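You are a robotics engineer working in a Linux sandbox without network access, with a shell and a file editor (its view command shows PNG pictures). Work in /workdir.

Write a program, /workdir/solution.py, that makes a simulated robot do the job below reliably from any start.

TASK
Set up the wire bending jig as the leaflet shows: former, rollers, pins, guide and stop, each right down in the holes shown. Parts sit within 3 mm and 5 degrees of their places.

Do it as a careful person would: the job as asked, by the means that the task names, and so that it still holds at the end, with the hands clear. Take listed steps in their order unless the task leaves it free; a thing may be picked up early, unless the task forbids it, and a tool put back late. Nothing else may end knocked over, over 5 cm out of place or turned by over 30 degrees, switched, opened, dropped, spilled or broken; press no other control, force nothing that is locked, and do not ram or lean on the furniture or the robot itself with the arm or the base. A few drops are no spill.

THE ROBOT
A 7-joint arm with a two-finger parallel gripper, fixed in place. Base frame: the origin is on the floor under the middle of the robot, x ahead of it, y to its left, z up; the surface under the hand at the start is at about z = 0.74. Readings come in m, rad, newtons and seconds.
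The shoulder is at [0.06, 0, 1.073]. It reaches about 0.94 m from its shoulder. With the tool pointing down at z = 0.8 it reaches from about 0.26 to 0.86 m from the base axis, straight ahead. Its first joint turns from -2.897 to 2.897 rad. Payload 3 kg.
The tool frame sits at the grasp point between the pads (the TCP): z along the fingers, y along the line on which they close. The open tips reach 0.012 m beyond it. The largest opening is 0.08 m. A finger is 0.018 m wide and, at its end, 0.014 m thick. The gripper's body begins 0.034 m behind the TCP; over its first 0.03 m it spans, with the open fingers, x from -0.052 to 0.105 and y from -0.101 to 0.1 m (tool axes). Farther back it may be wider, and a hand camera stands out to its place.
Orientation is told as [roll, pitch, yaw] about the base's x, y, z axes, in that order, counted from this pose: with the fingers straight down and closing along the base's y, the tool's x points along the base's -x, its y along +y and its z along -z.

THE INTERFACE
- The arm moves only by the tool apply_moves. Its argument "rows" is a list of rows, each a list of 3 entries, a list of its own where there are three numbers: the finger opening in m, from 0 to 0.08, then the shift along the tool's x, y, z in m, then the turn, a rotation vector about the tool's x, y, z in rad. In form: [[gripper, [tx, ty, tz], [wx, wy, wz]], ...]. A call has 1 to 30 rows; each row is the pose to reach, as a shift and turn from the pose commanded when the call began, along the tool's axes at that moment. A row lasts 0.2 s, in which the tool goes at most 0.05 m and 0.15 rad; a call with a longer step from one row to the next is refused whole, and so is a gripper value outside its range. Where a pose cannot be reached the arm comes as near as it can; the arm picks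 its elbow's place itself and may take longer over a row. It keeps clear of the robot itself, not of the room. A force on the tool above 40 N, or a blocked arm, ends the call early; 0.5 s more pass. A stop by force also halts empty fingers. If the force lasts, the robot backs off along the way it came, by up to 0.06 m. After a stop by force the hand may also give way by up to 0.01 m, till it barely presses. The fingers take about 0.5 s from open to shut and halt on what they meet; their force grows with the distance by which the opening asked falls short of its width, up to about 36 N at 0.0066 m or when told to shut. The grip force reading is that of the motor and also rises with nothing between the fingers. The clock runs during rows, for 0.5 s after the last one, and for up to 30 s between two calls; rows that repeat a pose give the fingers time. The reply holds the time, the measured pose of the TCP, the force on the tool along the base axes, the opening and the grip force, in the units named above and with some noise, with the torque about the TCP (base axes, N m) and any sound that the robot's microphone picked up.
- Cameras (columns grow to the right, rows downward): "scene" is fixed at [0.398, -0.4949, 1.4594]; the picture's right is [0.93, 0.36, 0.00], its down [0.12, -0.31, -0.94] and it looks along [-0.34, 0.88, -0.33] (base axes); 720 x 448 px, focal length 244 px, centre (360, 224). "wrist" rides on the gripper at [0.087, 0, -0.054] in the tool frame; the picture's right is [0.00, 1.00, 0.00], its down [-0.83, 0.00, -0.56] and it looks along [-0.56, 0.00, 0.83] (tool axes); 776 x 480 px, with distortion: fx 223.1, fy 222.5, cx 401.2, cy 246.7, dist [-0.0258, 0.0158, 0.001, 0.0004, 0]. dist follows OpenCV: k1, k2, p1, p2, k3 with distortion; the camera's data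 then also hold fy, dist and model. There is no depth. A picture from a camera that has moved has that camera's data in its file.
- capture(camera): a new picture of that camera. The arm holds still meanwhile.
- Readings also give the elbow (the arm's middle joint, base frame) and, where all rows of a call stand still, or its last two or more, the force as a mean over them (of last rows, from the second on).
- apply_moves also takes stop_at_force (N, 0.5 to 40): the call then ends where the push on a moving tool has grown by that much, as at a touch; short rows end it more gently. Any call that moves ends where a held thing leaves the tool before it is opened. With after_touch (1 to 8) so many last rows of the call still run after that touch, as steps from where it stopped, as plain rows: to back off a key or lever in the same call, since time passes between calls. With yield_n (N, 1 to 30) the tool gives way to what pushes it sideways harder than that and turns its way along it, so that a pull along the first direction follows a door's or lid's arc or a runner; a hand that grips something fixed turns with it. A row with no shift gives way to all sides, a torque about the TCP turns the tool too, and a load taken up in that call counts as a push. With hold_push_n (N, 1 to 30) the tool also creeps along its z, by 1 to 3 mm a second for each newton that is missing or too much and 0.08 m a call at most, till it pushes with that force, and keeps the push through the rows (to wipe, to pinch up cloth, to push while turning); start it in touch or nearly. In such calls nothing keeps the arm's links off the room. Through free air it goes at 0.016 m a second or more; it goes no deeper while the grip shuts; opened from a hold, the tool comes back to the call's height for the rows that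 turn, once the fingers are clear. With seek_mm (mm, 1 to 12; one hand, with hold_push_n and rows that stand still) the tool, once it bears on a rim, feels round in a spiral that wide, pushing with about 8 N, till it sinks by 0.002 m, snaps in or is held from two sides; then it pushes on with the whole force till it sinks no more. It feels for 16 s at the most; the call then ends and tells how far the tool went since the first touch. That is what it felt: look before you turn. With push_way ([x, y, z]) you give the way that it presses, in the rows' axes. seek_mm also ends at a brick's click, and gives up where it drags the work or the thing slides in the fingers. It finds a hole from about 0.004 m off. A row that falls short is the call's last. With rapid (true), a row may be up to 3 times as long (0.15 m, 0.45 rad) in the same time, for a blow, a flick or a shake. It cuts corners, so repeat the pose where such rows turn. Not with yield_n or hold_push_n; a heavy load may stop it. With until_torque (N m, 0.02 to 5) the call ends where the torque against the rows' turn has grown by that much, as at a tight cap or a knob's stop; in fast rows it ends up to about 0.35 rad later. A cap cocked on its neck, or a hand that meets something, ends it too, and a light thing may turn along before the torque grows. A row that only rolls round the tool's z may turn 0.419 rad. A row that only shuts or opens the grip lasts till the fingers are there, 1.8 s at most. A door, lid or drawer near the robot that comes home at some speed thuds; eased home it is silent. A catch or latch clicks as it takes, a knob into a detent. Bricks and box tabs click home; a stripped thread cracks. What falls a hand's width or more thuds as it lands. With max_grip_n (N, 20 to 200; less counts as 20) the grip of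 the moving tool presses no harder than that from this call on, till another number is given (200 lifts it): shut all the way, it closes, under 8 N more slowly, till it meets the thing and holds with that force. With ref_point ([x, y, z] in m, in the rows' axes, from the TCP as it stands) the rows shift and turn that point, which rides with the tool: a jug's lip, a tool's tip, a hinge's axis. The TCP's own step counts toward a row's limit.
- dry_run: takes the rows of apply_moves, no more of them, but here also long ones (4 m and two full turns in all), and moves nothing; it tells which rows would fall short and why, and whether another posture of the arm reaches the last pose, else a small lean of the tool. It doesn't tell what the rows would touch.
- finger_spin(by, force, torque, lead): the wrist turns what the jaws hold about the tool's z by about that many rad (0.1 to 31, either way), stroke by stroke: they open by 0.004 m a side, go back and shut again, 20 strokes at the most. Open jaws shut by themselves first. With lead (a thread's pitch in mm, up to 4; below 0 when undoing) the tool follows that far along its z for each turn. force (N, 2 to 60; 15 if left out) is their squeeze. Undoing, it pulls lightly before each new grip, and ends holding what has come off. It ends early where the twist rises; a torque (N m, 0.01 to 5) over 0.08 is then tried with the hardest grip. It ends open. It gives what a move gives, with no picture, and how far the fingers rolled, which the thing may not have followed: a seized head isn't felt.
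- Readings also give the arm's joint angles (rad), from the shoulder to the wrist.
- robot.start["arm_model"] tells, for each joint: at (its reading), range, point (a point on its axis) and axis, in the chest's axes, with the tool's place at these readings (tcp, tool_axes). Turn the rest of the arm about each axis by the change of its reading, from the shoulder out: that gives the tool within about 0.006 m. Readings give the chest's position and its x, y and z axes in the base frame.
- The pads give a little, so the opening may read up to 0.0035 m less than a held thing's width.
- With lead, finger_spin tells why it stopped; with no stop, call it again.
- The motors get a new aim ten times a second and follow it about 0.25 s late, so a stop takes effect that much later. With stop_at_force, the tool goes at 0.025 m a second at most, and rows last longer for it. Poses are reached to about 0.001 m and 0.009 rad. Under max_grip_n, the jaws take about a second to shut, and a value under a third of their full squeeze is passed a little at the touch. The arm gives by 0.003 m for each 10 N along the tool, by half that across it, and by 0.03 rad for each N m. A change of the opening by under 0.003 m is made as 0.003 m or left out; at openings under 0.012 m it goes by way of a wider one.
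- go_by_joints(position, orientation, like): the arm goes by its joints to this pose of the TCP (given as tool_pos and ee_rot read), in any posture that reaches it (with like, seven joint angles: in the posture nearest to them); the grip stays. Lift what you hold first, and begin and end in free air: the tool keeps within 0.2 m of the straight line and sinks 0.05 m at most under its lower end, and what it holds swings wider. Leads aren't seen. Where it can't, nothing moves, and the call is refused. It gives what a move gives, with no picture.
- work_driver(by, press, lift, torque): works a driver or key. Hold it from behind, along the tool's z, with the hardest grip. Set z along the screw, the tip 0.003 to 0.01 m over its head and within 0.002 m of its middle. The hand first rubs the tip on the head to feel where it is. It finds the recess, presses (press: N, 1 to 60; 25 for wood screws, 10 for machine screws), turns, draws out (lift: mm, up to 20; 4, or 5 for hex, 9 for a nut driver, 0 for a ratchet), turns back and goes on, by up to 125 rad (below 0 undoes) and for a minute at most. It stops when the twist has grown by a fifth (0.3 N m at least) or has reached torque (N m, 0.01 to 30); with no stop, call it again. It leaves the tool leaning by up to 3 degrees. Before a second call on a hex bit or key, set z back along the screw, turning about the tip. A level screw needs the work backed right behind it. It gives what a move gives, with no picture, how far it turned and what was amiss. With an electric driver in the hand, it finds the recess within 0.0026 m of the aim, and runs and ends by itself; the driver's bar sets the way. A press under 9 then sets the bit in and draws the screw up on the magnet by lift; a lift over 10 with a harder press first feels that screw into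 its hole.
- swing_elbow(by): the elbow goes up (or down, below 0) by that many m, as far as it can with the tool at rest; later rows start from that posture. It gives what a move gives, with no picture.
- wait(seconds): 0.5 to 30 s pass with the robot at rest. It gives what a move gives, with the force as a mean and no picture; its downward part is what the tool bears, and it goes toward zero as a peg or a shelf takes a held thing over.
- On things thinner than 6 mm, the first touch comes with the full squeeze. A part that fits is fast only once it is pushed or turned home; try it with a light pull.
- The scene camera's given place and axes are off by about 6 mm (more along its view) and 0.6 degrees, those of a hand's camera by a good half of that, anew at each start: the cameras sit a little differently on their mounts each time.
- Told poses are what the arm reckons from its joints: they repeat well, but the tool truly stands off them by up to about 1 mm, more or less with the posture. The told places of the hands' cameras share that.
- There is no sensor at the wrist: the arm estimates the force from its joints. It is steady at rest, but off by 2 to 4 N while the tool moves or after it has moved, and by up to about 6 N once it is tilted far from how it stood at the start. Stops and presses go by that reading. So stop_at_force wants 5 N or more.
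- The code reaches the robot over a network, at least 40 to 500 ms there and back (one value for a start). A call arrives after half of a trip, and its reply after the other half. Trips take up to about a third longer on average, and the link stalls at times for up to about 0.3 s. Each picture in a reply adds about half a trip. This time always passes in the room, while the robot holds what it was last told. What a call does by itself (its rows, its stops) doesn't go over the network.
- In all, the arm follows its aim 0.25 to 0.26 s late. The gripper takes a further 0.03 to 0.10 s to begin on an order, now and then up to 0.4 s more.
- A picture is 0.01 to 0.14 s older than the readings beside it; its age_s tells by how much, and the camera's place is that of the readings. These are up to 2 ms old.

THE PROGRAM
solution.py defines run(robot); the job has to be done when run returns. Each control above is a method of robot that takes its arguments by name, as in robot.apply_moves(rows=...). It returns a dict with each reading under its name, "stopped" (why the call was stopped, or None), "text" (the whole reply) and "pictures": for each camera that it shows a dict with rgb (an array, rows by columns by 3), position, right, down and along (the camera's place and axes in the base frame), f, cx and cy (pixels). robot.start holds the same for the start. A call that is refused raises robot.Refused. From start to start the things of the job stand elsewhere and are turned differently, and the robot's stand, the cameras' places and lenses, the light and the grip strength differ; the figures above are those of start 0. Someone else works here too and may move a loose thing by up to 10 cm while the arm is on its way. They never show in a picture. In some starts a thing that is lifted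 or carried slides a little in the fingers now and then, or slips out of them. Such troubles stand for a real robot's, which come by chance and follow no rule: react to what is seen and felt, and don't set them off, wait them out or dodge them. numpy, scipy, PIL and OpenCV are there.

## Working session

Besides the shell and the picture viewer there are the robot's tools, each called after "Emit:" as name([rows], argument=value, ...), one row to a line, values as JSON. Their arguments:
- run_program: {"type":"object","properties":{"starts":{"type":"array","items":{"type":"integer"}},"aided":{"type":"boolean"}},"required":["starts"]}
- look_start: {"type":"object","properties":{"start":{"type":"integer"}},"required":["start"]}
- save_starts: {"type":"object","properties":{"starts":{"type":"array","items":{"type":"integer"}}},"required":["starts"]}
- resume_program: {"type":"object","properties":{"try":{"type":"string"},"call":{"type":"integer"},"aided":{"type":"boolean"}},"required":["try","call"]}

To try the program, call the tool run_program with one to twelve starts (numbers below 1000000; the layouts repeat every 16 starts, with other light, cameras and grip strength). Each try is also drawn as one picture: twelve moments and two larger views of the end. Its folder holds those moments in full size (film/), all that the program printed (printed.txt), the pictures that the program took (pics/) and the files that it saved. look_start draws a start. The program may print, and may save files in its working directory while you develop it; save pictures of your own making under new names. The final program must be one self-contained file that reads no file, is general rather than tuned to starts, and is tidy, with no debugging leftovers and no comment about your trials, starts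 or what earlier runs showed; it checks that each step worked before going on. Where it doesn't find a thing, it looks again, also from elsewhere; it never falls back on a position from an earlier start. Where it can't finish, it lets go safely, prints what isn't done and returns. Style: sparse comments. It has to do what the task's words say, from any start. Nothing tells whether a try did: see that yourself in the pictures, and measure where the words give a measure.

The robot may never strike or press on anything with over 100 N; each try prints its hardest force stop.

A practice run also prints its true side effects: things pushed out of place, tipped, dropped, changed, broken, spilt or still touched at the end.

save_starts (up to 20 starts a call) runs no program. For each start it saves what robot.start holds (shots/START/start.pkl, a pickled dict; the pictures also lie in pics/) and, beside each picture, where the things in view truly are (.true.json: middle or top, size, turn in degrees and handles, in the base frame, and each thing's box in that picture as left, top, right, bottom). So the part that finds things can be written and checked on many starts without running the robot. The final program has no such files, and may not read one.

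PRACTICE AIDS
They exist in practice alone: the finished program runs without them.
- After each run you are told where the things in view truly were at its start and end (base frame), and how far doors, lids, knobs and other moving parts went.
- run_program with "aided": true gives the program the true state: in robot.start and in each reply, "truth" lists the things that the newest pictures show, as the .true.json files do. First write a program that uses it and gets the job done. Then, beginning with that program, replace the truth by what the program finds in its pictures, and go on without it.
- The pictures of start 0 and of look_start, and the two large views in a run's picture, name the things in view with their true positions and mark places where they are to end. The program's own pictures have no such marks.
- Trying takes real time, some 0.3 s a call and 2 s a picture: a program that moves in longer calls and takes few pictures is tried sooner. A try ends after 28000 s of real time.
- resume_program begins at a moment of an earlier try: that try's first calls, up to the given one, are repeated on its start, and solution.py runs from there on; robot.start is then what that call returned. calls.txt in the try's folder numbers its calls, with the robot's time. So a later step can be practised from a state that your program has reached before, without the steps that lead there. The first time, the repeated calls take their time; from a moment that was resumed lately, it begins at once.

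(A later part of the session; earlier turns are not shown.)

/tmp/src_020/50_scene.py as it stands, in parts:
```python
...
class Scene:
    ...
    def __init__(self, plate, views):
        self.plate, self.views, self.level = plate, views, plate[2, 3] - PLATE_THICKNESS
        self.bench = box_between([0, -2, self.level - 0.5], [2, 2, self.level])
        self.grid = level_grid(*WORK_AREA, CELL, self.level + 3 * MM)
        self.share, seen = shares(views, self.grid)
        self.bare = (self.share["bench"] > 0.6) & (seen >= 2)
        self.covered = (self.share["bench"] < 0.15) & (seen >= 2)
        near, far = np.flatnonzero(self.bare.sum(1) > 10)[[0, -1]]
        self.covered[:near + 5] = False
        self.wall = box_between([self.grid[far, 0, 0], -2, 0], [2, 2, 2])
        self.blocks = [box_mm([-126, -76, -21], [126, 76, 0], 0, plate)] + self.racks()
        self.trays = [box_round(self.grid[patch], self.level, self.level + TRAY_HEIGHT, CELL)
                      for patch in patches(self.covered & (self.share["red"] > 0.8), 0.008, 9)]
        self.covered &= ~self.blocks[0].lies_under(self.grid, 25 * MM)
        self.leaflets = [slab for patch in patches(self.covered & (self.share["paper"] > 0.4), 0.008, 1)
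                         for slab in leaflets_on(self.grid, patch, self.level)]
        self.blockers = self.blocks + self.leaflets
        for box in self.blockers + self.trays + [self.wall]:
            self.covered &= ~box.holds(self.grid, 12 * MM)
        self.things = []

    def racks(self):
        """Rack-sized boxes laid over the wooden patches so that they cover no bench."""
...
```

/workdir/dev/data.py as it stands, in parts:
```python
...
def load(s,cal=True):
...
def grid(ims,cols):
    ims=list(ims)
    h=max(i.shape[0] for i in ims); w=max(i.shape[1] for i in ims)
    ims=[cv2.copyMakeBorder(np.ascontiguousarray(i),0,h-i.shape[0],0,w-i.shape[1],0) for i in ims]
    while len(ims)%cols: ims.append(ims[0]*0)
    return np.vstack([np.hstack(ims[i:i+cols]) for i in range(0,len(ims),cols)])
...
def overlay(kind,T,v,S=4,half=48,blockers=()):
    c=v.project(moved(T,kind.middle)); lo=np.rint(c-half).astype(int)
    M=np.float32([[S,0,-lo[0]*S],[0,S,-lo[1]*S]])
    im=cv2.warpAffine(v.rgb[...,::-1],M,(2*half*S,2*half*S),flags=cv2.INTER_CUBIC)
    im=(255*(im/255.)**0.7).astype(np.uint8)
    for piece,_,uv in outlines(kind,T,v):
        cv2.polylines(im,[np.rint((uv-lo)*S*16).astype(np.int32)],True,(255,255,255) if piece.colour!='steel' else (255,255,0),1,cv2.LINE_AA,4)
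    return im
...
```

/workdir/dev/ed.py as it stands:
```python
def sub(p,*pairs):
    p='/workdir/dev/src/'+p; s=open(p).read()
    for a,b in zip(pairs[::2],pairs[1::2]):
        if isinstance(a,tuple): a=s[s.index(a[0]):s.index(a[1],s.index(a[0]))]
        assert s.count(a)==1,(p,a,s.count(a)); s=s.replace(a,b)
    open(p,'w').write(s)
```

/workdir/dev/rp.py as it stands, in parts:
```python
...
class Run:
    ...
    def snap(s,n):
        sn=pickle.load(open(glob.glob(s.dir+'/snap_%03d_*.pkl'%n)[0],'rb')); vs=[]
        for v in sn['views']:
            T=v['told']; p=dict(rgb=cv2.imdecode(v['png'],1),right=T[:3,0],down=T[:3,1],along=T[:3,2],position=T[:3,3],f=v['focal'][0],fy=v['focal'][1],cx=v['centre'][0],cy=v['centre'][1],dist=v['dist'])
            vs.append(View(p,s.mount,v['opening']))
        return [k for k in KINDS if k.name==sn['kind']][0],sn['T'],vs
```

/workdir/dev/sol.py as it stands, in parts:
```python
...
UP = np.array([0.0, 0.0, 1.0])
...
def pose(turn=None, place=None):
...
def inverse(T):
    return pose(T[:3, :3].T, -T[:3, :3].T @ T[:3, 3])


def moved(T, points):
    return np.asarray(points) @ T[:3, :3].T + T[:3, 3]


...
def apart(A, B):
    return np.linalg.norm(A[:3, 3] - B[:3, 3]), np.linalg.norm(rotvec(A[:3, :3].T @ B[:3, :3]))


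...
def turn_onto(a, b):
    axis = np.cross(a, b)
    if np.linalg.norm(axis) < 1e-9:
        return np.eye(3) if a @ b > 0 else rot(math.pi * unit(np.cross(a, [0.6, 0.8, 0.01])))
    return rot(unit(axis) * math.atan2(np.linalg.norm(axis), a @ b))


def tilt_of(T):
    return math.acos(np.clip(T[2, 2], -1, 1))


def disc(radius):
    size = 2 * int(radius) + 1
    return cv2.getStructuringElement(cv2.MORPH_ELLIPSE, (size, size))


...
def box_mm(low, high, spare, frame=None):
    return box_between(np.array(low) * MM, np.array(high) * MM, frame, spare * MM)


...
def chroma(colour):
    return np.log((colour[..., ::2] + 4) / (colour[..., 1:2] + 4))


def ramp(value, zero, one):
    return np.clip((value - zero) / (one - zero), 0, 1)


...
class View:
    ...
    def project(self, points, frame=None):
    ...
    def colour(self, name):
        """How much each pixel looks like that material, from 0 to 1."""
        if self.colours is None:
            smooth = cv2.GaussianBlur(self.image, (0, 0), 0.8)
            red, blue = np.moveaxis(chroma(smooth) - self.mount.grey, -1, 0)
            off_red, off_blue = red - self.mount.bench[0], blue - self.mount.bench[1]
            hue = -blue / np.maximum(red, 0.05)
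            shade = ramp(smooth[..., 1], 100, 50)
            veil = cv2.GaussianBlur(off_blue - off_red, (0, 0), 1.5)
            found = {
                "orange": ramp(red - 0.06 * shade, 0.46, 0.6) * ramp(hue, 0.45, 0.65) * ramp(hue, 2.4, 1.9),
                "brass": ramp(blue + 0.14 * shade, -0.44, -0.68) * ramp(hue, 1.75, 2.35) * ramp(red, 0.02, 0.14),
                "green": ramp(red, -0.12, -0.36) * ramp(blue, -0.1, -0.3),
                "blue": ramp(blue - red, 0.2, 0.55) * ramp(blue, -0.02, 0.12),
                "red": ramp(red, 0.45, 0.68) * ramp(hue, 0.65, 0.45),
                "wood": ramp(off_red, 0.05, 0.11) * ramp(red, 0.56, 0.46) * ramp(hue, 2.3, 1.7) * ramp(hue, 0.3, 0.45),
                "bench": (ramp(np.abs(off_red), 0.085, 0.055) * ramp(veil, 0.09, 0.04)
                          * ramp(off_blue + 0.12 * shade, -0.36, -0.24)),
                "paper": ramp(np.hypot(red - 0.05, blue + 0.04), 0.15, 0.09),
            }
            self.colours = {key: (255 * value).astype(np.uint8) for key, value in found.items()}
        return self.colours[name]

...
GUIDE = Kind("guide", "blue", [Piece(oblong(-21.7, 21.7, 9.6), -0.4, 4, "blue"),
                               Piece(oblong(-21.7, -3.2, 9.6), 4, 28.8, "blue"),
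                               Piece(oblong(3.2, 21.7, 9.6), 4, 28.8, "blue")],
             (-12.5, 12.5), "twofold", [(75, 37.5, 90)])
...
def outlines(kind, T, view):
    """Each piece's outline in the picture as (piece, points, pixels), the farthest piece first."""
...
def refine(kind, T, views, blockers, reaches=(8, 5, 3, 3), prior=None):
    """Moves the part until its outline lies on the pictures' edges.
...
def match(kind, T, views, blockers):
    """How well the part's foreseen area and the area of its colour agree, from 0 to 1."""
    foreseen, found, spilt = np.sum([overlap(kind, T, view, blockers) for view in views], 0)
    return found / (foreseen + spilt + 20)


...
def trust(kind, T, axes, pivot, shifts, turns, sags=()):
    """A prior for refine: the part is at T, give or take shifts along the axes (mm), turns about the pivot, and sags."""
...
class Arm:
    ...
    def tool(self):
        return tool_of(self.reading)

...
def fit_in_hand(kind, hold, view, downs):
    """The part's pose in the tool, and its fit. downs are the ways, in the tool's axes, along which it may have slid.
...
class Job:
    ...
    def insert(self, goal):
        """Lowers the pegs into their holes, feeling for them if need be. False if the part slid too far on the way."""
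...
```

View /workdir/v/a.png

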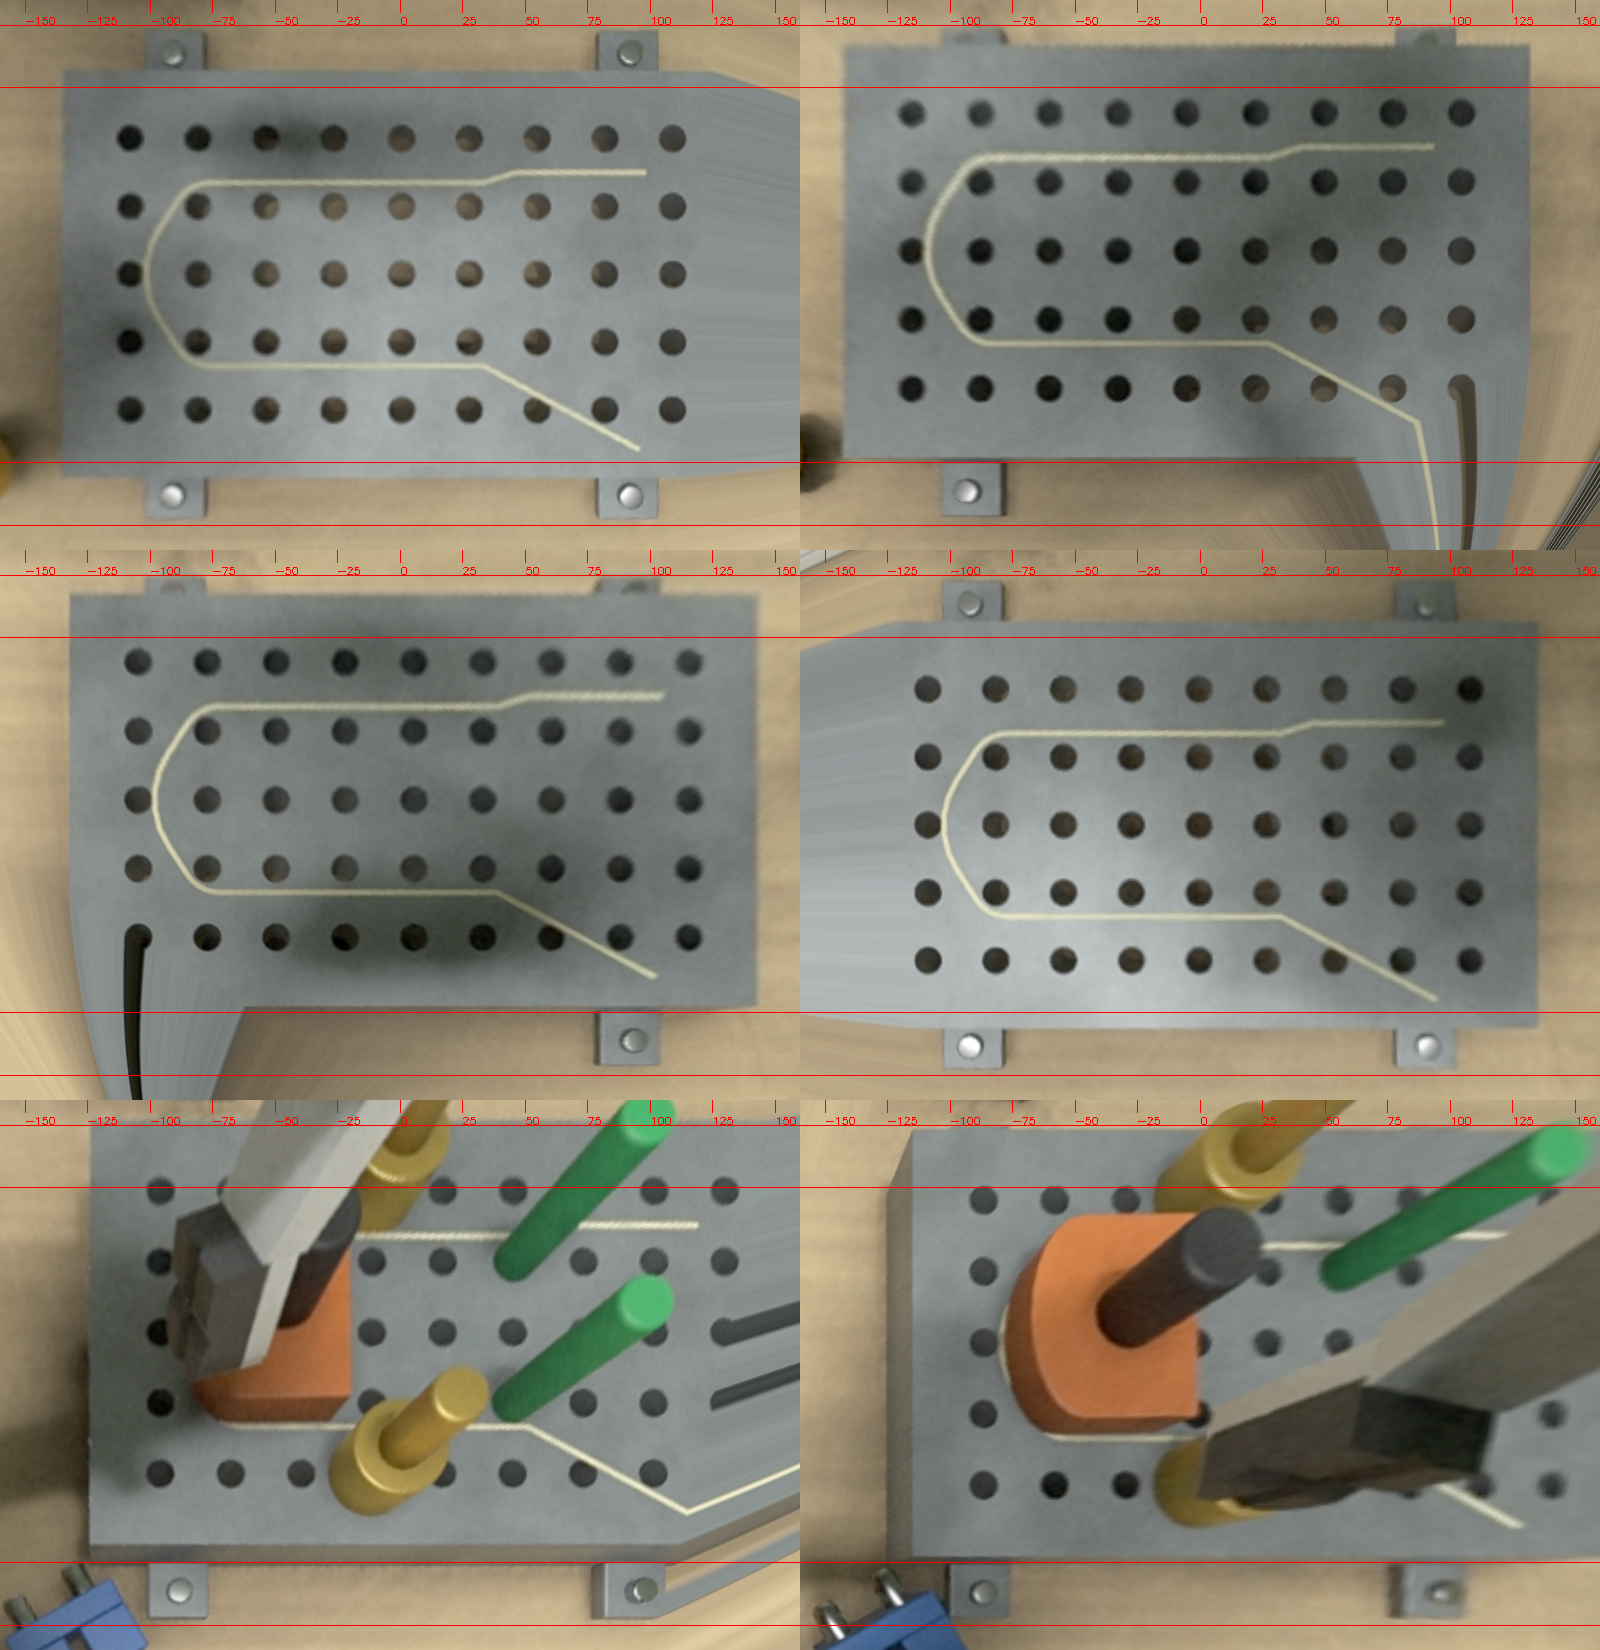

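```bash
cd /workdir && cat dev/w19.py; cat dev/sn.py; cat dev/lg.sh; cat dev/data.py | head -60
```

```text
from rp import *
R=Run('023_start13'); ims=[]
vs=R.between(0,30)+R.between(1580,1600)
for h in (-20.5+3,):
    g=level_grid([-0.16,-0.11],[0.16,0.11],0.0004,h*MM)
    for v in vs[1:5]+vs[-3:-1]:
        im=sample(v.image,v.project(moved(R.plate,g))).transpose(1,0,2)[::-1,:,::-1]
        im=(255*(im/255)**0.7).astype(np.uint8).copy()
        for x in range(-150,151,25): cv2.line(im,(int((x+160)/0.4),0),(int((x+160)/0.4),12),(0,0,255)); cv2.putText(im,str(x),(int((x+160)/0.4),24),0,0.35,(0,0,255))
        for y in range(-100,101,25): cv2.line(im,(0,int((110-y)/0.4)),(800,int((110-y)/0.4)),(0,0,255)) if abs(y)>=75 else 0
        ims.append(im)
cv2.imwrite('v/a.png',np.vstack([np.hstack(ims[k:k+2]) for k in (0,2,4)]))
for n in (77,85,89,123):
    kind,T,vs=R.snap(n); v=vs[-1]; c=v.project(moved(T,kind.middle)).astype(int)
    sm=cv2.GaussianBlur(v.image,(0,0),0.8); ch=chroma(sm)-R.mount.grey
    for d in [(-15,-12),(-15,0),(15,0),(0,0),(-15,-25),(-45,0)]:
        u,w=c+d; print(n,d,sm[w,u].round(),ch[w,u].round(2),v.colour('blue')[w,u])
print(R.mount.grey,R.mount.bench)
import sys,glob,cv2,numpy as np
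d=sys.argv[1]; fs=sorted(glob.glob(d+'/snap_*.jpg'))
if len(sys.argv)>2:
    want=set()
    for a in sys.argv[2:]:
        if a[0].isdigit():
            lo,_,hi=a.partition('-'); want|={f for f in fs if int(lo)<=int(f.split('snap_')[1][:3])<=int(hi or lo)}
        else: want|={f for f in fs if a in f.split('/')[-1]}
    fs=sorted(want)
T=[]
for f in fs:
    im=cv2.imread(f); T+=[im[:,k:k+384] for k in range(0,im.shape[1],384)]
cols=4 if len(T)<=12 else 6
if cols==6: T=[cv2.resize(t,(270,270),interpolation=cv2.INTER_AREA) for t in T]
while len(T)%cols: T.append(T[0]*0)
cv2.imwrite('/workdir/v/a.png',np.vstack([np.hstack(T[i:i+cols]) for i in range(0,len(T),cols)]))
#!/bin/bash
# lg.sh RUN FROM TO [grep -v pattern]
awk -v a=$2 -v b=$3 '$1>=a && $1<=b {$2="";$3=""; print}' runs/$1/debug.txt | grep -vE "elbow|trim|align${4:+|$4}" | sed -E 's/np.float64//g; s/array//g; s/stopped in row/row/; s/the commanded pose is now the measured one//; s/ +/ /g; s/\[ /[/g' | cut -c1-${W:-170}
import sys,time,pickle,glob; sys.path.insert(0,'/workdir/dev')
from sol import *
np.set_printoptions(precision=4,suppress=True,linewidth=170)
def tool_of(o): return pose(Rotation.from_euler('xyz',o['ee_rot']).as_matrix()@TOOL_DOWN,o['tool_pos'])
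import os
def load(s,cal=True):
    D=pickle.load(open(glob.glob(f'/workdir/runs/00[678]_start{s}/log.pkl')[0],'rb')); L=D['log']
    Ts=[inverse(tool_of(l['o']))@camera_frame(l['c']) for l in L]
    told=pose(Rotation.from_matrix([T[:3,:3] for T in Ts]).mean().as_matrix(),np.mean([T[:3,3] for T in Ts],0))
    m=Mount(told); D['mount']=m
    D['views']={}
    for l in L: D['views'].setdefault(l['tag'],[]).append(View(l['c'],m,0.08))
    f=f'/workdir/dev/cache_{s}.pkl'
    if cal:
        if os.path.exists(f): P,e=pickle.load(open(f,'rb')); m.settle(e)
        else:
            P=find_plate(D['views']['cal'][0]); P=calibrate(D['views']['cal'],P,m,0.05); pickle.dump((P,m.error),open(f,'wb'))
        D['plate']=P; learn_colours(D['views']['cal'],P,m)
    return D

COL=dict(orange=(0,128,255),brass=(0,230,230),green=(0,200,0),blue=(255,80,0),red=(0,0,255),wood=(40,60,120),bench=(120,150,170),paper=(255,255,255))
def labelimg(v):
    o=np.zeros(v.rgb.shape,np.float32)
    for k,c in COL.items(): o+=v.colour(k)[...,None]/255*np.array(c)
    o[v.free==0]*=0.3
    return o.clip(0,255).astype(np.uint8)
def grid(ims,cols):
    ims=list(ims)
    h=max(i.shape[0] for i in ims); w=max(i.shape[1] for i in ims)
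    ims=[cv2.copyMakeBorder(np.ascontiguousarray(i),0,h-i.shape[0],0,w-i.shape[1],0) for i in ims]
    while len(ims)%cols: ims.append(ims[0]*0)
    return np.vstack([np.hstack(ims[i:i+cols]) for i in range(0,len(ims),cols)])
KN={'bow former':FORMER,'brass roller':ROLLER,'bending pin':PIN,'wire guide':GUIDE,'stop block':STOP}
def overlay(kind,T,v,S=4,half=48,blockers=()):
    c=v.project(moved(T,kind.middle)); lo=np.rint(c-half).astype(int)
    M=np.float32([[S,0,-lo[0]*S],[0,S,-lo[1]*S]])
    im=cv2.warpAffine(v.rgb[...,::-1],M,(2*half*S,2*half*S),flags=cv2.INTER_CUBIC)
    im=(255*(im/255.)**0.7).astype(np.uint8)
    for piece,_,uv in outlines(kind,T,v):
        cv2.polylines(im,[np.rint((uv-lo)*S*16).astype(np.int32)],True,(255,255,255) if piece.colour!='steel' else (255,255,0),1,cv2.LINE_AA,4)
    return im
def bbox_centre(kind,T): return moved(T,(kind.corners.min(0)+kind.corners.max(0))/2)
```

```bash
cd /workdir && cp -r dev/src /tmp/src_023 && python - <<'E'
import sys; sys.path.insert(0,'dev')
from ed import sub
sub('50_scene.py',"""        self.blocks = [box_mm([-126, -76, -21], [126, 76, 0], 0, plate)] + self.racks()
""","""        body = box_mm([-126, -76, -21], [126, 76, 0], 0, plate)
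        lugs = [box_mm([x - 13, -97, -21], [x + 13, 97, -11], 0, plate) for x in (-90, 90)]
        self.blocks = [body] + lugs + self.racks()
""","~self.blocks[0].lies_under","~body.lies_under")
E
grep -n "blocks" dev/src/*.py; bash dev/build.sh
cat > dev/w20.py <<'E'
from rp import *
R=Run('023_start13'); rows=[]
for n in (77,85,89,109,119,123):
    kind,T,vs=R.snap(n)
    for v in vs[:2]:
        c=np.rint(v.project(moved(T,kind.middle))).astype(int); h=56
        def crop(im): return cv2.resize(cv2.copyMakeBorder(im,h,h,h,h,0)[c[1]:c[1]+2*h,c[0]:c[0]+2*h],None,fx=2.4,fy=2.4,interpolation=cv2.INTER_NEAREST)
        im=(255*(v.rgb[...,::-1]/255.)**0.55).astype(np.uint8)
        sm=cv2.GaussianBlur(v.image,(0,0),0.8); ch=chroma(sm)-R.mount.grey
        d=np.clip((ch[...,1]-ch[...,0])*255/0.8,0,255).astype(np.uint8)
        rows+=[crop(im),crop(cv2.cvtColor(v.colour('blue'),8)),crop(cv2.applyColorMap(d,cv2.COLORMAP_JET))]
cv2.imwrite('v/a.png',grid(rows,6))
E
python dev/w20.py
```

```text
dev/src/45_fit.py:261:        sunk = max(scene.level - points[:, 2].min(), *(box.depth(solid).max() for box in scene.blocks)) - 2.5 * MM
dev/src/50_scene.py:78:        self.blocks = [body] + lugs + self.racks()
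dev/src/50_scene.py:84:        self.blockers = self.blocks + self.leaflets
dev/src/50_scene.py:132:        for box in self.blocks:
dev/src/50_scene.py:196:            at_the_jig = max(box.depth(centre) for box in scene.blocks) > -0.18
```

View /workdir/v/a.png

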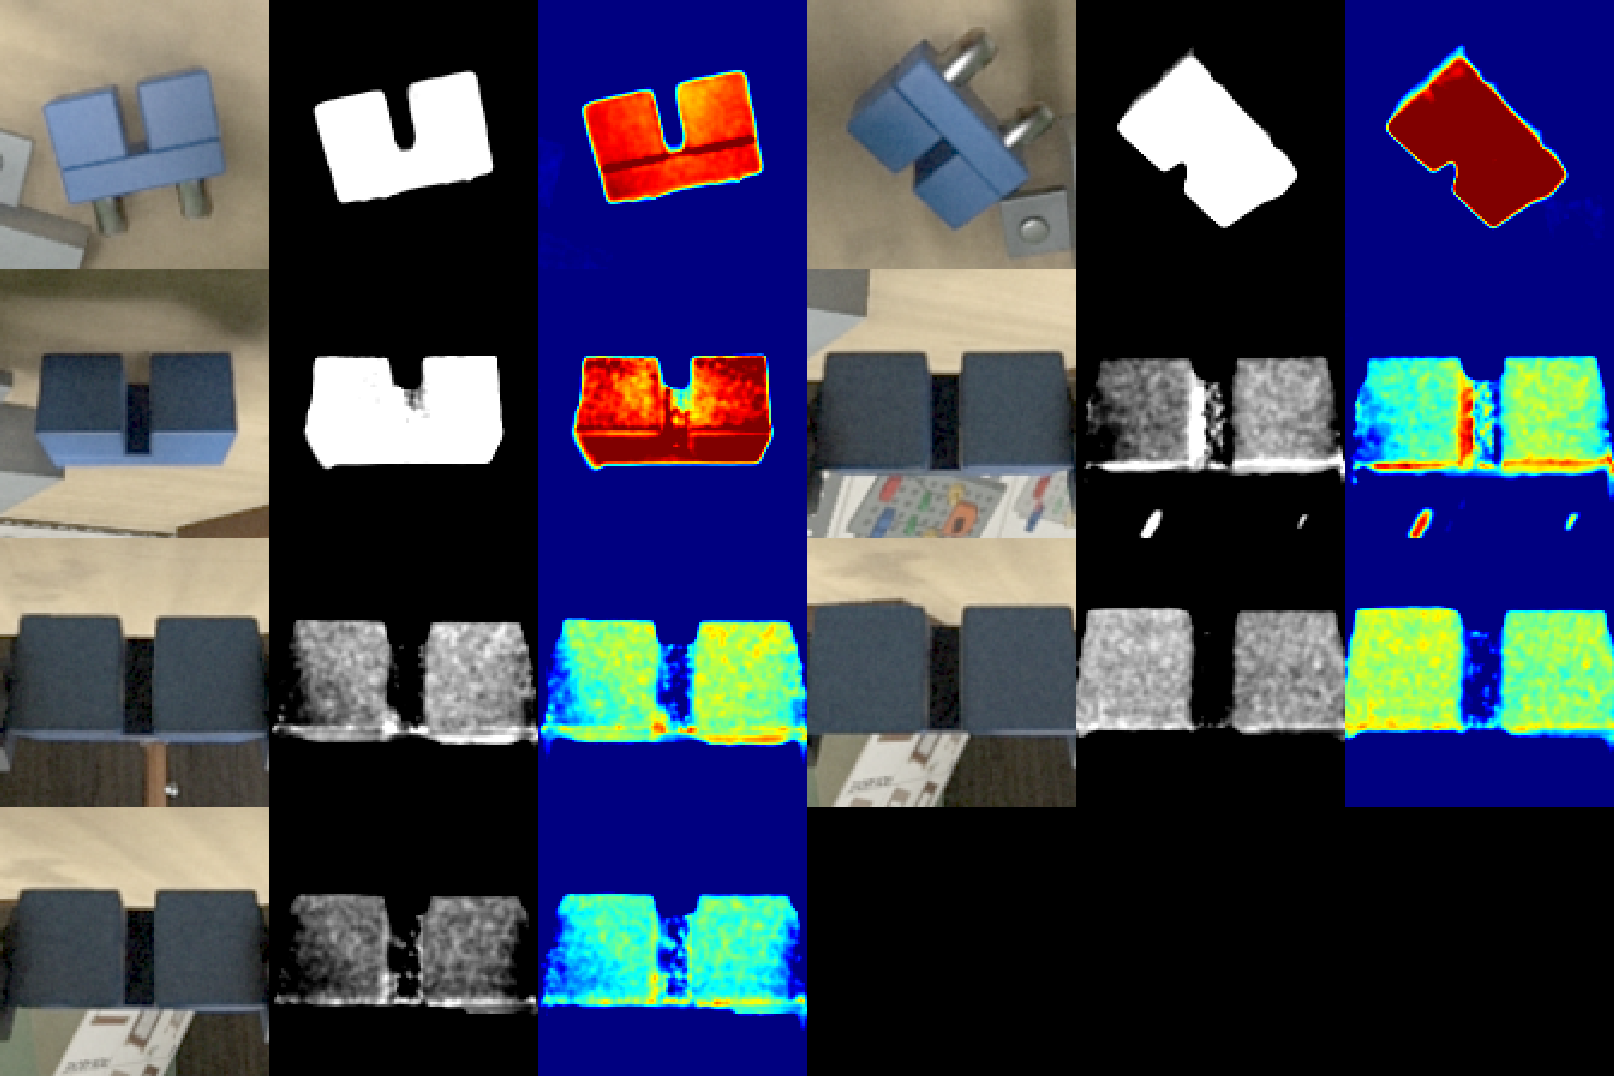

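```bash
cd /workdir && cat > dev/w21.py <<'E'
from rp import *
import sol
def newblue(v,gain,lo=0.2,hi=0.55):
    sm=cv2.GaussianBlur(v.image,(0,0),0.8); red,blue=np.moveaxis(chroma(sm)-v.mount.grey,-1,0)
    dark=ramp(sm[...,1],60,35)
    return ramp(blue-red,lo,hi-gain*dark)*ramp(blue,-0.02,0.12-gain*0.4*dark), sm[...,1], blue-red
for d in sorted(glob.glob('runs/019_start*'))+sorted(glob.glob('runs/023_start*')):
    R=Run(d[5:]); out=[]; ins=[]; res=np.zeros((2,2))
    for f in sorted(glob.glob(d+'/snap_*.pkl')):
        n=int(f.split('snap_')[1][:3])
        if 'examine' in f and n%3: continue
        kind,T,vs=R.snap(n)
        if kind is not GUIDE: continue
        for v in vs[:2]:
            own=np.zeros(v.rgb.shape[:2],np.uint8)
            for piece,_,uv in outlines(kind,T,v):
                if piece.colour=='blue': cv2.fillConvexPoly(own,np.rint(uv).astype(np.int32),1)
            inside=(cv2.erode(own,disc(2))>0)&(v.free>0); ring=(cv2.dilate(own,disc(40))>0)&(cv2.dilate(own,disc(4))==0)&(v.free>0)
            for j,g in enumerate((0,0.2)):
                b,gr,diff=newblue(v,g)
                res[j]+=[(1-b[inside]).sum(),b[ring].sum()]
            out.append(diff[ring&(gr<45)]); ins.append(diff[inside&(gr<45)])
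    out=np.concatenate(out); ins=np.concatenate(ins)
    print(d[5:],'out',len(out),np.percentile(out,[50,90,99]).round(2) if len(out) else None,'in',len(ins),np.percentile(ins,[5,20,50]).round(2) if len(ins) else None,'lost,false old/new',res.round().tolist())
E
python dev/w21.py
```

```text
019_start48 out 31116 [-0.7  -0.07  0.19] in 23476 [0.44 0.66 0.91] lost,false old/new [[1585.0, 16.0], [1133.0, 21.0]]
019_start50 out 27757 [-0.64 -0.04  0.23] in 21110 [0.52 0.84 0.95] lost,false old/new [[1096.0, 10.0], [904.0, 11.0]]
019_start51 out 28555 [-0.68 -0.05  0.3 ] in 23040 [0.44 0.66 0.9 ] lost,false old/new [[1529.0, 12.0], [1083.0, 14.0]]
019_start52 out 31833 [-0.57 -0.03  0.37] in 24620 [0.48 0.74 0.96] lost,false old/new [[1180.0, 10.0], [850.0, 12.0]]
019_start54 out 25525 [-0.17 -0.03  0.37] in 21092 [0.43 0.69 0.89] lost,false old/new [[1559.0, 0.0], [1259.0, 0.0]]
019_start55 out 27841 [-0.57 -0.07  0.03] in 22724 [0.49 0.73 0.9 ] lost,false old/new [[1010.0, 0.0], [743.0, 0.0]]
019_start56 out 20252 [-0.8  -0.09  0.01] in 23624 [0.48 0.58 0.88] lost,false old/new [[1440.0, 22.0], [975.0, 30.0]]
019_start57 out 51777 [-0.77 -0.06  0.03] in 27139 [0.5  0.68 0.95] lost,false old/new [[1571.0, 14.0], [1232.0, 16.0]]
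019_start59 out 13507 [-0.7  -0.04  0.17] in 8301 [0.07 0.46 0.82] lost,false old/new [[1566.0, 0.0], [1206.0, 1.0]]
019_start60 out 25961 [-0.67 -0.05  0.24] in 20665 [0.33 0.53 0.82] lost,false old/new [[2550.0, 1.0], [1412.0, 1.0]]
019_start61 out 52963 [-0.45  0.02  0.28] in 24455 [0.33 0.73 1.03] lost,false old/new [[1352.0, 13.0], [1082.0, 14.0]]
019_start63 out 21140 [-0.59 -0.03  0.27] in 14295 [0.44 0.7  0.95] lost,false old/new [[1075.0, 25.0], [763.0, 30.0]]
023_start0 out 35889 [-0.7  -0.06  0.35] in 31919 [0.58 0.76 0.93] lost,false old/new [[897.0, 20.0], [654.0, 31.0]]
023_start1 out 25405 [-0.76 -0.11  0.02] in 18672 [0.52 0.76 0.93] lost,false old/new [[877.0, 26.0], [602.0, 37.0]]
023_start10 out 27102 [-0.72 -0.07  0.06] in 30108 [0.42 0.7  0.84] lost,false old/new [[2341.0, 16.0], [1705.0, 17.0]]
023_start11 out 11811 [-0.41 -0.02  0.31] in 14762 [0.52 0.75 0.91] lost,false old/new [[1037.0, 32.0], [852.0, 38.0]]
023_start13 out 103280 [-0.62 -0.1   0.07] in 108926 [0.08 0.39 0.58] lost,false old/new [[30820.0, 305.0], [19453.0, 359.0]]
023_start5 out 15794 [-0.5   0.01  0.36] in 31662 [0.33 0.57 0.8 ] lost,false old/new [[6011.0, 204.0], [4822.0, 215.0]]
```

```bash
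cd /workdir && cp dev/sol.py /tmp/sol_old.py && python - <<'E'
import sys; sys.path.insert(0,'dev')
from ed import sub
sub('20_view.py',"""            shade = ramp(smooth[..., 1], 100, 50)
""","""            shade, dark = ramp(smooth[..., 1], 100, 50), ramp(smooth[..., 1], 60, 35)
""",""""blue": ramp(blue - red, 0.2, 0.55) * ramp(blue, -0.02, 0.12),""",""""blue": ramp(blue - red, 0.2 - 0.08 * dark, 0.55 - 0.25 * dark) * ramp(blue + 0.05 * dark, -0.02, 0.12),""")
E
bash dev/build.sh
cat > dev/w22.py <<'E'
from rp import *
import importlib.util
sp=importlib.util.spec_from_file_location('old','/tmp/sol_old.py'); old=importlib.util.module_from_spec(sp); sp.loader.exec_module(old)
newcol=View.colour
for d in sys.argv[1:]:
    R=Run(d)
    for f in sorted(glob.glob(R.dir+'/snap_*.pkl')):
        n=int(f.split('snap_')[1][:3]); what=f.split('_')[-1][:-4]
        if pickle.load(open(f,'rb'))['kind']!='guide': continue
        res=[]
        for col in (old.View.colour,newcol):
            View.colour=col
            kind,T,vs=R.snap(n)
            if what=='hand':
                v=vs[0]; h,fit=fit_in_hand(kind,inverse(v.tool)@T,v,[-v.tool[2,:3]]); T2=v.tool@h; ag=0
            elif what=='sits':
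                T2,ag=refine(kind,T,vs,[],(5,3,3),trust(kind,T,np.eye(3),T[:3,3],(0.15,0.15,5),(0.005,0.005,0.01))); fit=match(kind,T2,vs,[])
            else:
                T2,ag=refine(kind,T,vs,[],(4,3,3,3)); fit=match(kind,T2,vs,[])
            res.append((T2,ag,fit))
        dd=apart(res[0][0],res[1][0])
        print(d,n,what,'agree %.2f>%.2f fit %.2f>%.2f  d %.2fmm %.1fdeg tilt %.1f>%.1f'%(res[0][1],res[1][1],res[0][2],res[1][2],dd[0]*1e3,np.degrees(dd[1]),np.degrees(tilt_of(res[0][0])),np.degrees(tilt_of(res[1][0]))))
E
python dev/w22.py 023_start13 019_start48 019_start60 019_start59 019_start61
```

```text
023_start13 61 examine agree 0.77>0.77 fit 0.97>0.98  d 0.05mm 0.1deg tilt 43.9>44.0
023_start13 62 last agree 0.85>0.84 fit 0.98>0.98  d 0.02mm 0.1deg tilt 29.7>29.8
023_start13 63 hand agree 0.00>0.00 fit 0.84>0.85  d 0.07mm 0.0deg tilt 44.0>44.0
023_start13 64 examine agree 0.43>0.60 fit 0.86>0.90  d 1.87mm 4.0deg tilt 85.7>89.7
023_start13 65 examine agree 0.47>0.51 fit 0.84>0.89  d 0.51mm 2.3deg tilt 80.9>83.2
023_start13 66 last agree 0.72>0.77 fit 0.82>0.90  d 0.09mm 0.5deg tilt 87.8>88.3
023_start13 67 hand agree 0.00>0.00 fit 0.73>0.78  d 0.05mm 0.0deg tilt 81.1>81.0
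023_start13 68 examine agree 0.53>0.55 fit 0.75>0.80  d 0.14mm 1.3deg tilt 171.1>172.4
023_start13 69 examine agree 0.54>0.57 fit 0.84>0.86  d 0.67mm 1.3deg tilt 173.8>175.1
023_start13 70 last agree 0.91>0.92 fit 0.87>0.90  d 0.16mm 0.1deg tilt 176.2>176.1
023_start13 71 hand agree 0.00>0.00 fit 0.88>0.90  d 0.02mm 0.0deg tilt 179.9>179.9
023_start13 72 examine agree 0.54>0.58 fit 0.81>0.87  d 0.12mm 0.2deg tilt 89.6>89.6
023_start13 73 last agree 0.89>0.94 fit 0.90>0.94  d 0.13mm 0.7deg tilt 87.7>88.4
023_start13 74 examine agree 0.45>0.55 fit 0.83>0.88  d 0.10mm 2.0deg tilt 91.3>90.2
023_start13 75 last agree 0.87>0.95 fit 0.92>0.93  d 1.10mm 4.0deg tilt 84.3>87.7
023_start13 76 hand agree 0.00>0.00 fit 0.67>0.86  d 0.06mm 0.0deg tilt 89.9>89.9
023_start13 77 examine agree 0.48>0.47 fit 0.77>0.87  d 1.13mm 7.2deg tilt 100.9>93.7
023_start13 78 examine agree 0.34>0.31 fit 0.78>0.80  d 1.82mm 9.2deg tilt 98.5>104.8
023_start13 79 examine agree 0.35>0.31 fit 0.78>0.86  d 0.49mm 0.8deg tilt 92.7>92.0
023_start13 80 examine agree 0.39>0.30 fit 0.78>0.86  d 0.42mm 3.3deg tilt 92.9>89.7
023_start13 81 examine agree 0.41>0.53 fit 0.86>0.90  d 0.01mm 0.6deg tilt 97.2>96.6
023_start13 82 last agree 0.87>0.89 fit 0.95>0.97  d 0.11mm 0.3deg tilt 85.5>85.7
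023_start13 83 examine agree 0.43>0.34 fit 0.78>0.86  d 0.37mm 2.0deg tilt 93.2>91.4
023_start13 84 examine agree 0.47>0.50 fit 0.85>0.89  d 0.58mm 0.9deg tilt 95.1>95.9
023_start13 85 last agree 0.92>0.92 fit 0.93>0.96  d 0.02mm 0.0deg tilt 89.0>89.0
023_start13 86 examine agree 0.34>0.41 fit 0.78>0.86  d 0.64mm 1.3deg tilt 92.9>91.6
023_start13 87 examine agree 0.42>0.55 fit 0.84>0.88  d 0.06mm 0.1deg tilt 98.2>98.3
023_start13 88 last agree 0.89>0.92 fit 0.92>0.95  d 0.06mm 0.1deg tilt 89.0>88.9
023_start13 89 hand agree 0.00>0.00 fit 0.44>0.76  d 0.01mm 0.0deg tilt 98.1>98.1
023_start13 90 examine agree 0.55>0.55 fit 0.86>0.90  d 1.03mm 3.1deg tilt 82.5>85.5
023_start13 91 examine agree 0.53>0.61 fit 0.85>0.89  d 0.47mm 3.7deg tilt 87.7>84.0
023_start13 92 last agree 0.80>0.90 fit 0.79>0.91  d 0.03mm 0.1deg tilt 89.5>89.6
023_start13 107 examine agree 0.52>0.61 fit 0.78>0.88  d 0.08mm 0.4deg tilt 97.5>97.8
023_start13 108 last agree 0.78>0.89 fit 0.76>0.91  d 0.04mm 0.1deg tilt 89.1>89.1
023_start13 109 hand agree 0.00>0.00 fit 0.47>0.77  d 0.03mm 0.0deg tilt 97.4>97.4
023_start13 110 examine agree 0.68>0.70 fit 0.74>0.84  d 0.09mm 0.4deg tilt 176.6>176.8
023_start13 111 last agree 0.91>0.90 fit 0.85>0.88  d 0.10mm 0.0deg tilt 176.2>176.1
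023_start13 112 hand agree 0.00>0.00 fit 0.91>0.94  d 0.15mm 0.0deg tilt 179.7>179.7
023_start13 113 examine agree 0.47>0.49 fit 0.79>0.86  d 0.13mm 0.5deg tilt 89.2>89.2
023_start13 114 last agree 0.90>0.95 fit 0.92>0.93  d 0.21mm 0.4deg tilt 87.2>87.6
023_start13 115 hand agree 0.00>0.00 fit 0.85>0.90  d 0.03mm 0.0deg tilt 90.0>90.0
023_start13 116 examine agree 0.43>0.47 fit 0.91>0.93  d 0.96mm 1.5deg tilt 87.2>88.7
023_start13 117 examine agree 0.46>0.57 fit 0.84>0.90  d 2.64mm 8.6deg tilt 88.3>96.9
023_start13 118 last agree 0.76>0.90 fit 0.75>0.90  d 0.04mm 0.1deg tilt 89.4>89.4
023_start13 119 hand agree 0.00>0.00 fit 0.52>0.83  d 0.02mm 0.0deg tilt 90.0>90.0
023_start13 120 examine agree 0.63>0.50 fit 0.83>0.88  d 0.83mm 5.0deg tilt 97.6>92.6
023_start13 121 examine agree 0.48>0.53 fit 0.84>0.88  d 0.81mm 2.3deg tilt 92.0>94.3
023_start13 122 last agree 0.63>0.85 fit 0.63>0.88  d 0.06mm 0.1deg tilt 89.2>89.2
023_start13 123 hand agree 0.00>0.00 fit 0.30>0.72  d 0.03mm 0.0deg tilt 98.9>98.9
023_start13 124 examine agree 0.48>0.51 fit 0.89>0.91  d 0.24mm 0.6deg tilt 86.9>87.4
023_start13 125 examine agree 0.41>0.44 fit 0.87>0.89  d 0.46mm 1.8deg tilt 96.2>94.5
023_start13 126 last agree 0.65>0.64 fit 0.90>0.92  d 0.81mm 3.6deg tilt 91.0>94.6
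023_start13 127 hand agree 0.00>0.00 fit 0.89>0.89  d 0.01mm 0.0deg tilt 90.2>90.2
023_start13 128 examine agree 0.85>0.87 fit 0.91>0.95  d 0.28mm 0.6deg tilt 2.1>1.7
023_start13 129 last agree 0.91>0.92 fit 0.86>0.94  d 0.22mm 0.5deg tilt 4.3>4.4
023_start13 130 hand agree 0.00>0.00 fit 0.60>0.80  d 0.04mm 0.0deg tilt 0.1>0.1
023_start13 131 hand agree 0.00>0.00 fit 0.85>0.90  d 0.08mm 0.0deg tilt 0.2>0.2
023_start13 132 sits agree 0.77>0.76 fit 0.93>0.96  d 0.02mm 0.0deg tilt 0.2>0.2
023_start13 138 sits agree 0.77>0.77 fit 0.95>0.97  d 0.02mm 0.0deg tilt 0.4>0.4
019_start48 32 examine agree 0.88>0.88 fit 0.97>0.98  d 0.10mm 0.2deg tilt 1.0>0.8
019_start48 33 last agree 0.94>0.94 fit 0.98>0.99  d 0.06mm 0.0deg tilt 5.6>5.6
019_start48 34 hand agree 0.00>0.00 fit 0.87>0.91  d 0.06mm 0.0deg tilt 0.1>0.1
019_start48 35 hand agree 0.00>0.00 fit 0.89>0.94  d 1.10mm 0.0deg tilt 0.2>0.2
019_start48 36 sits agree 0.75>0.77 fit 0.94>0.97  d 0.01mm 0.0deg tilt 0.0>0.1
019_start48 47 sits agree 0.78>0.80 fit 0.94>0.97  d 0.01mm 0.0deg tilt 0.2>0.3
019_start60 28 examine agree 0.85>0.85 fit 0.97>0.98  d 0.08mm 0.2deg tilt 2.2>2.1
019_start60 29 last agree 0.91>0.91 fit 0.96>0.98  d 0.10mm 0.1deg tilt 6.5>6.4
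019_start60 30 hand agree 0.00>0.00 fit 0.70>0.87  d 0.03mm 0.0deg tilt 0.1>0.1
019_start60 31 hand agree 0.00>0.00 fit 0.86>0.91  d 1.67mm 0.0deg tilt 0.2>0.2
019_start60 32 sits agree 0.79>0.80 fit 0.95>0.97  d 0.02mm 0.0deg tilt 0.2>0.2
019_start60 43 sits agree 0.77>0.77 fit 0.95>0.97  d 0.02mm 0.0deg tilt 0.3>0.2
019_start59 28 examine agree 0.68>0.68 fit 0.93>0.94  d 0.13mm 0.2deg tilt 45.9>46.1
019_start59 29 last agree 0.93>0.93 fit 0.96>0.96  d 0.05mm 0.0deg tilt 48.1>48.1
019_start59 30 hand agree 0.00>0.00 fit 0.69>0.77  d 0.03mm 0.0deg tilt 46.0>46.0
019_start59 31 hand agree 0.00>0.00 fit 0.91>0.96  d 0.09mm 0.0deg tilt 0.1>0.1
019_start59 32 sits agree 0.93>0.94 fit 0.93>0.95  d 0.04mm 0.0deg tilt 0.3>0.3
019_start59 46 sits agree 0.68>0.69 fit 0.92>0.95  d 0.03mm 0.0deg tilt 0.5>0.6
019_start61 26 examine agree 0.66>0.65 fit 0.92>0.93  d 0.03mm 0.1deg tilt 43.8>43.8
019_start61 27 last agree 0.96>0.75 fit 0.92>0.94  d 0.10mm 0.0deg tilt 50.1>50.2
019_start61 28 hand agree 0.00>0.00 fit 0.84>0.88  d 0.03mm 0.0deg tilt 44.0>44.0
019_start61 29 hand agree 0.00>0.00 fit 0.97>0.98  d 0.03mm 0.0deg tilt 0.1>0.1
019_start61 30 examine agree 0.91>0.91 fit 0.98>0.99  d 0.01mm 0.0deg tilt 3.6>3.6
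019_start61 31 sits agree 0.82>0.82 fit 0.97>0.99  d 0.01mm 0.0deg tilt 0.4>0.4
019_start61 48 sits agree 0.81>0.81 fit 0.95>0.98  d 0.02mm 0.0deg tilt 0.4>0.4
```

```bash
cd /workdir && cat > dev/w23.py <<'E'
from rp import *
R=Run('023_start13'); ims=[]
for n in (77,78,81):
    kind,T,vs=R.snap(n)
    flat=pose(turn_onto(T[:3,1]*np.sign(T[2,1]),UP),moved(T,kind.middle))@pose(None,-moved(T,kind.middle))@T
    prior=trust(kind,flat,np.eye(3),moved(flat,kind.middle),(3,3,3),(1e-4,1e-4,0.1))
    T2,ag=refine(kind,flat,vs,[],(4,3,3),prior); print(n,ag,match(kind,T2,vs,[]),(moved(T2,kind.middle)[2]-R.plate[2,3])*1e3+20.5)
    ims+=[overlay(kind,T2,v,S=5,half=52) for v in vs]
cv2.imwrite('v/a.png',grid(ims,3))
E
python dev/w23.py
```

```text
77 0.5135869565217391 0.8652540153438735 11.175005649454432
78 0.46703296703296704 0.8902739017829508 10.053482218962444
81 0.5327868852459017 0.8979252694128309 9.896630596505734
```

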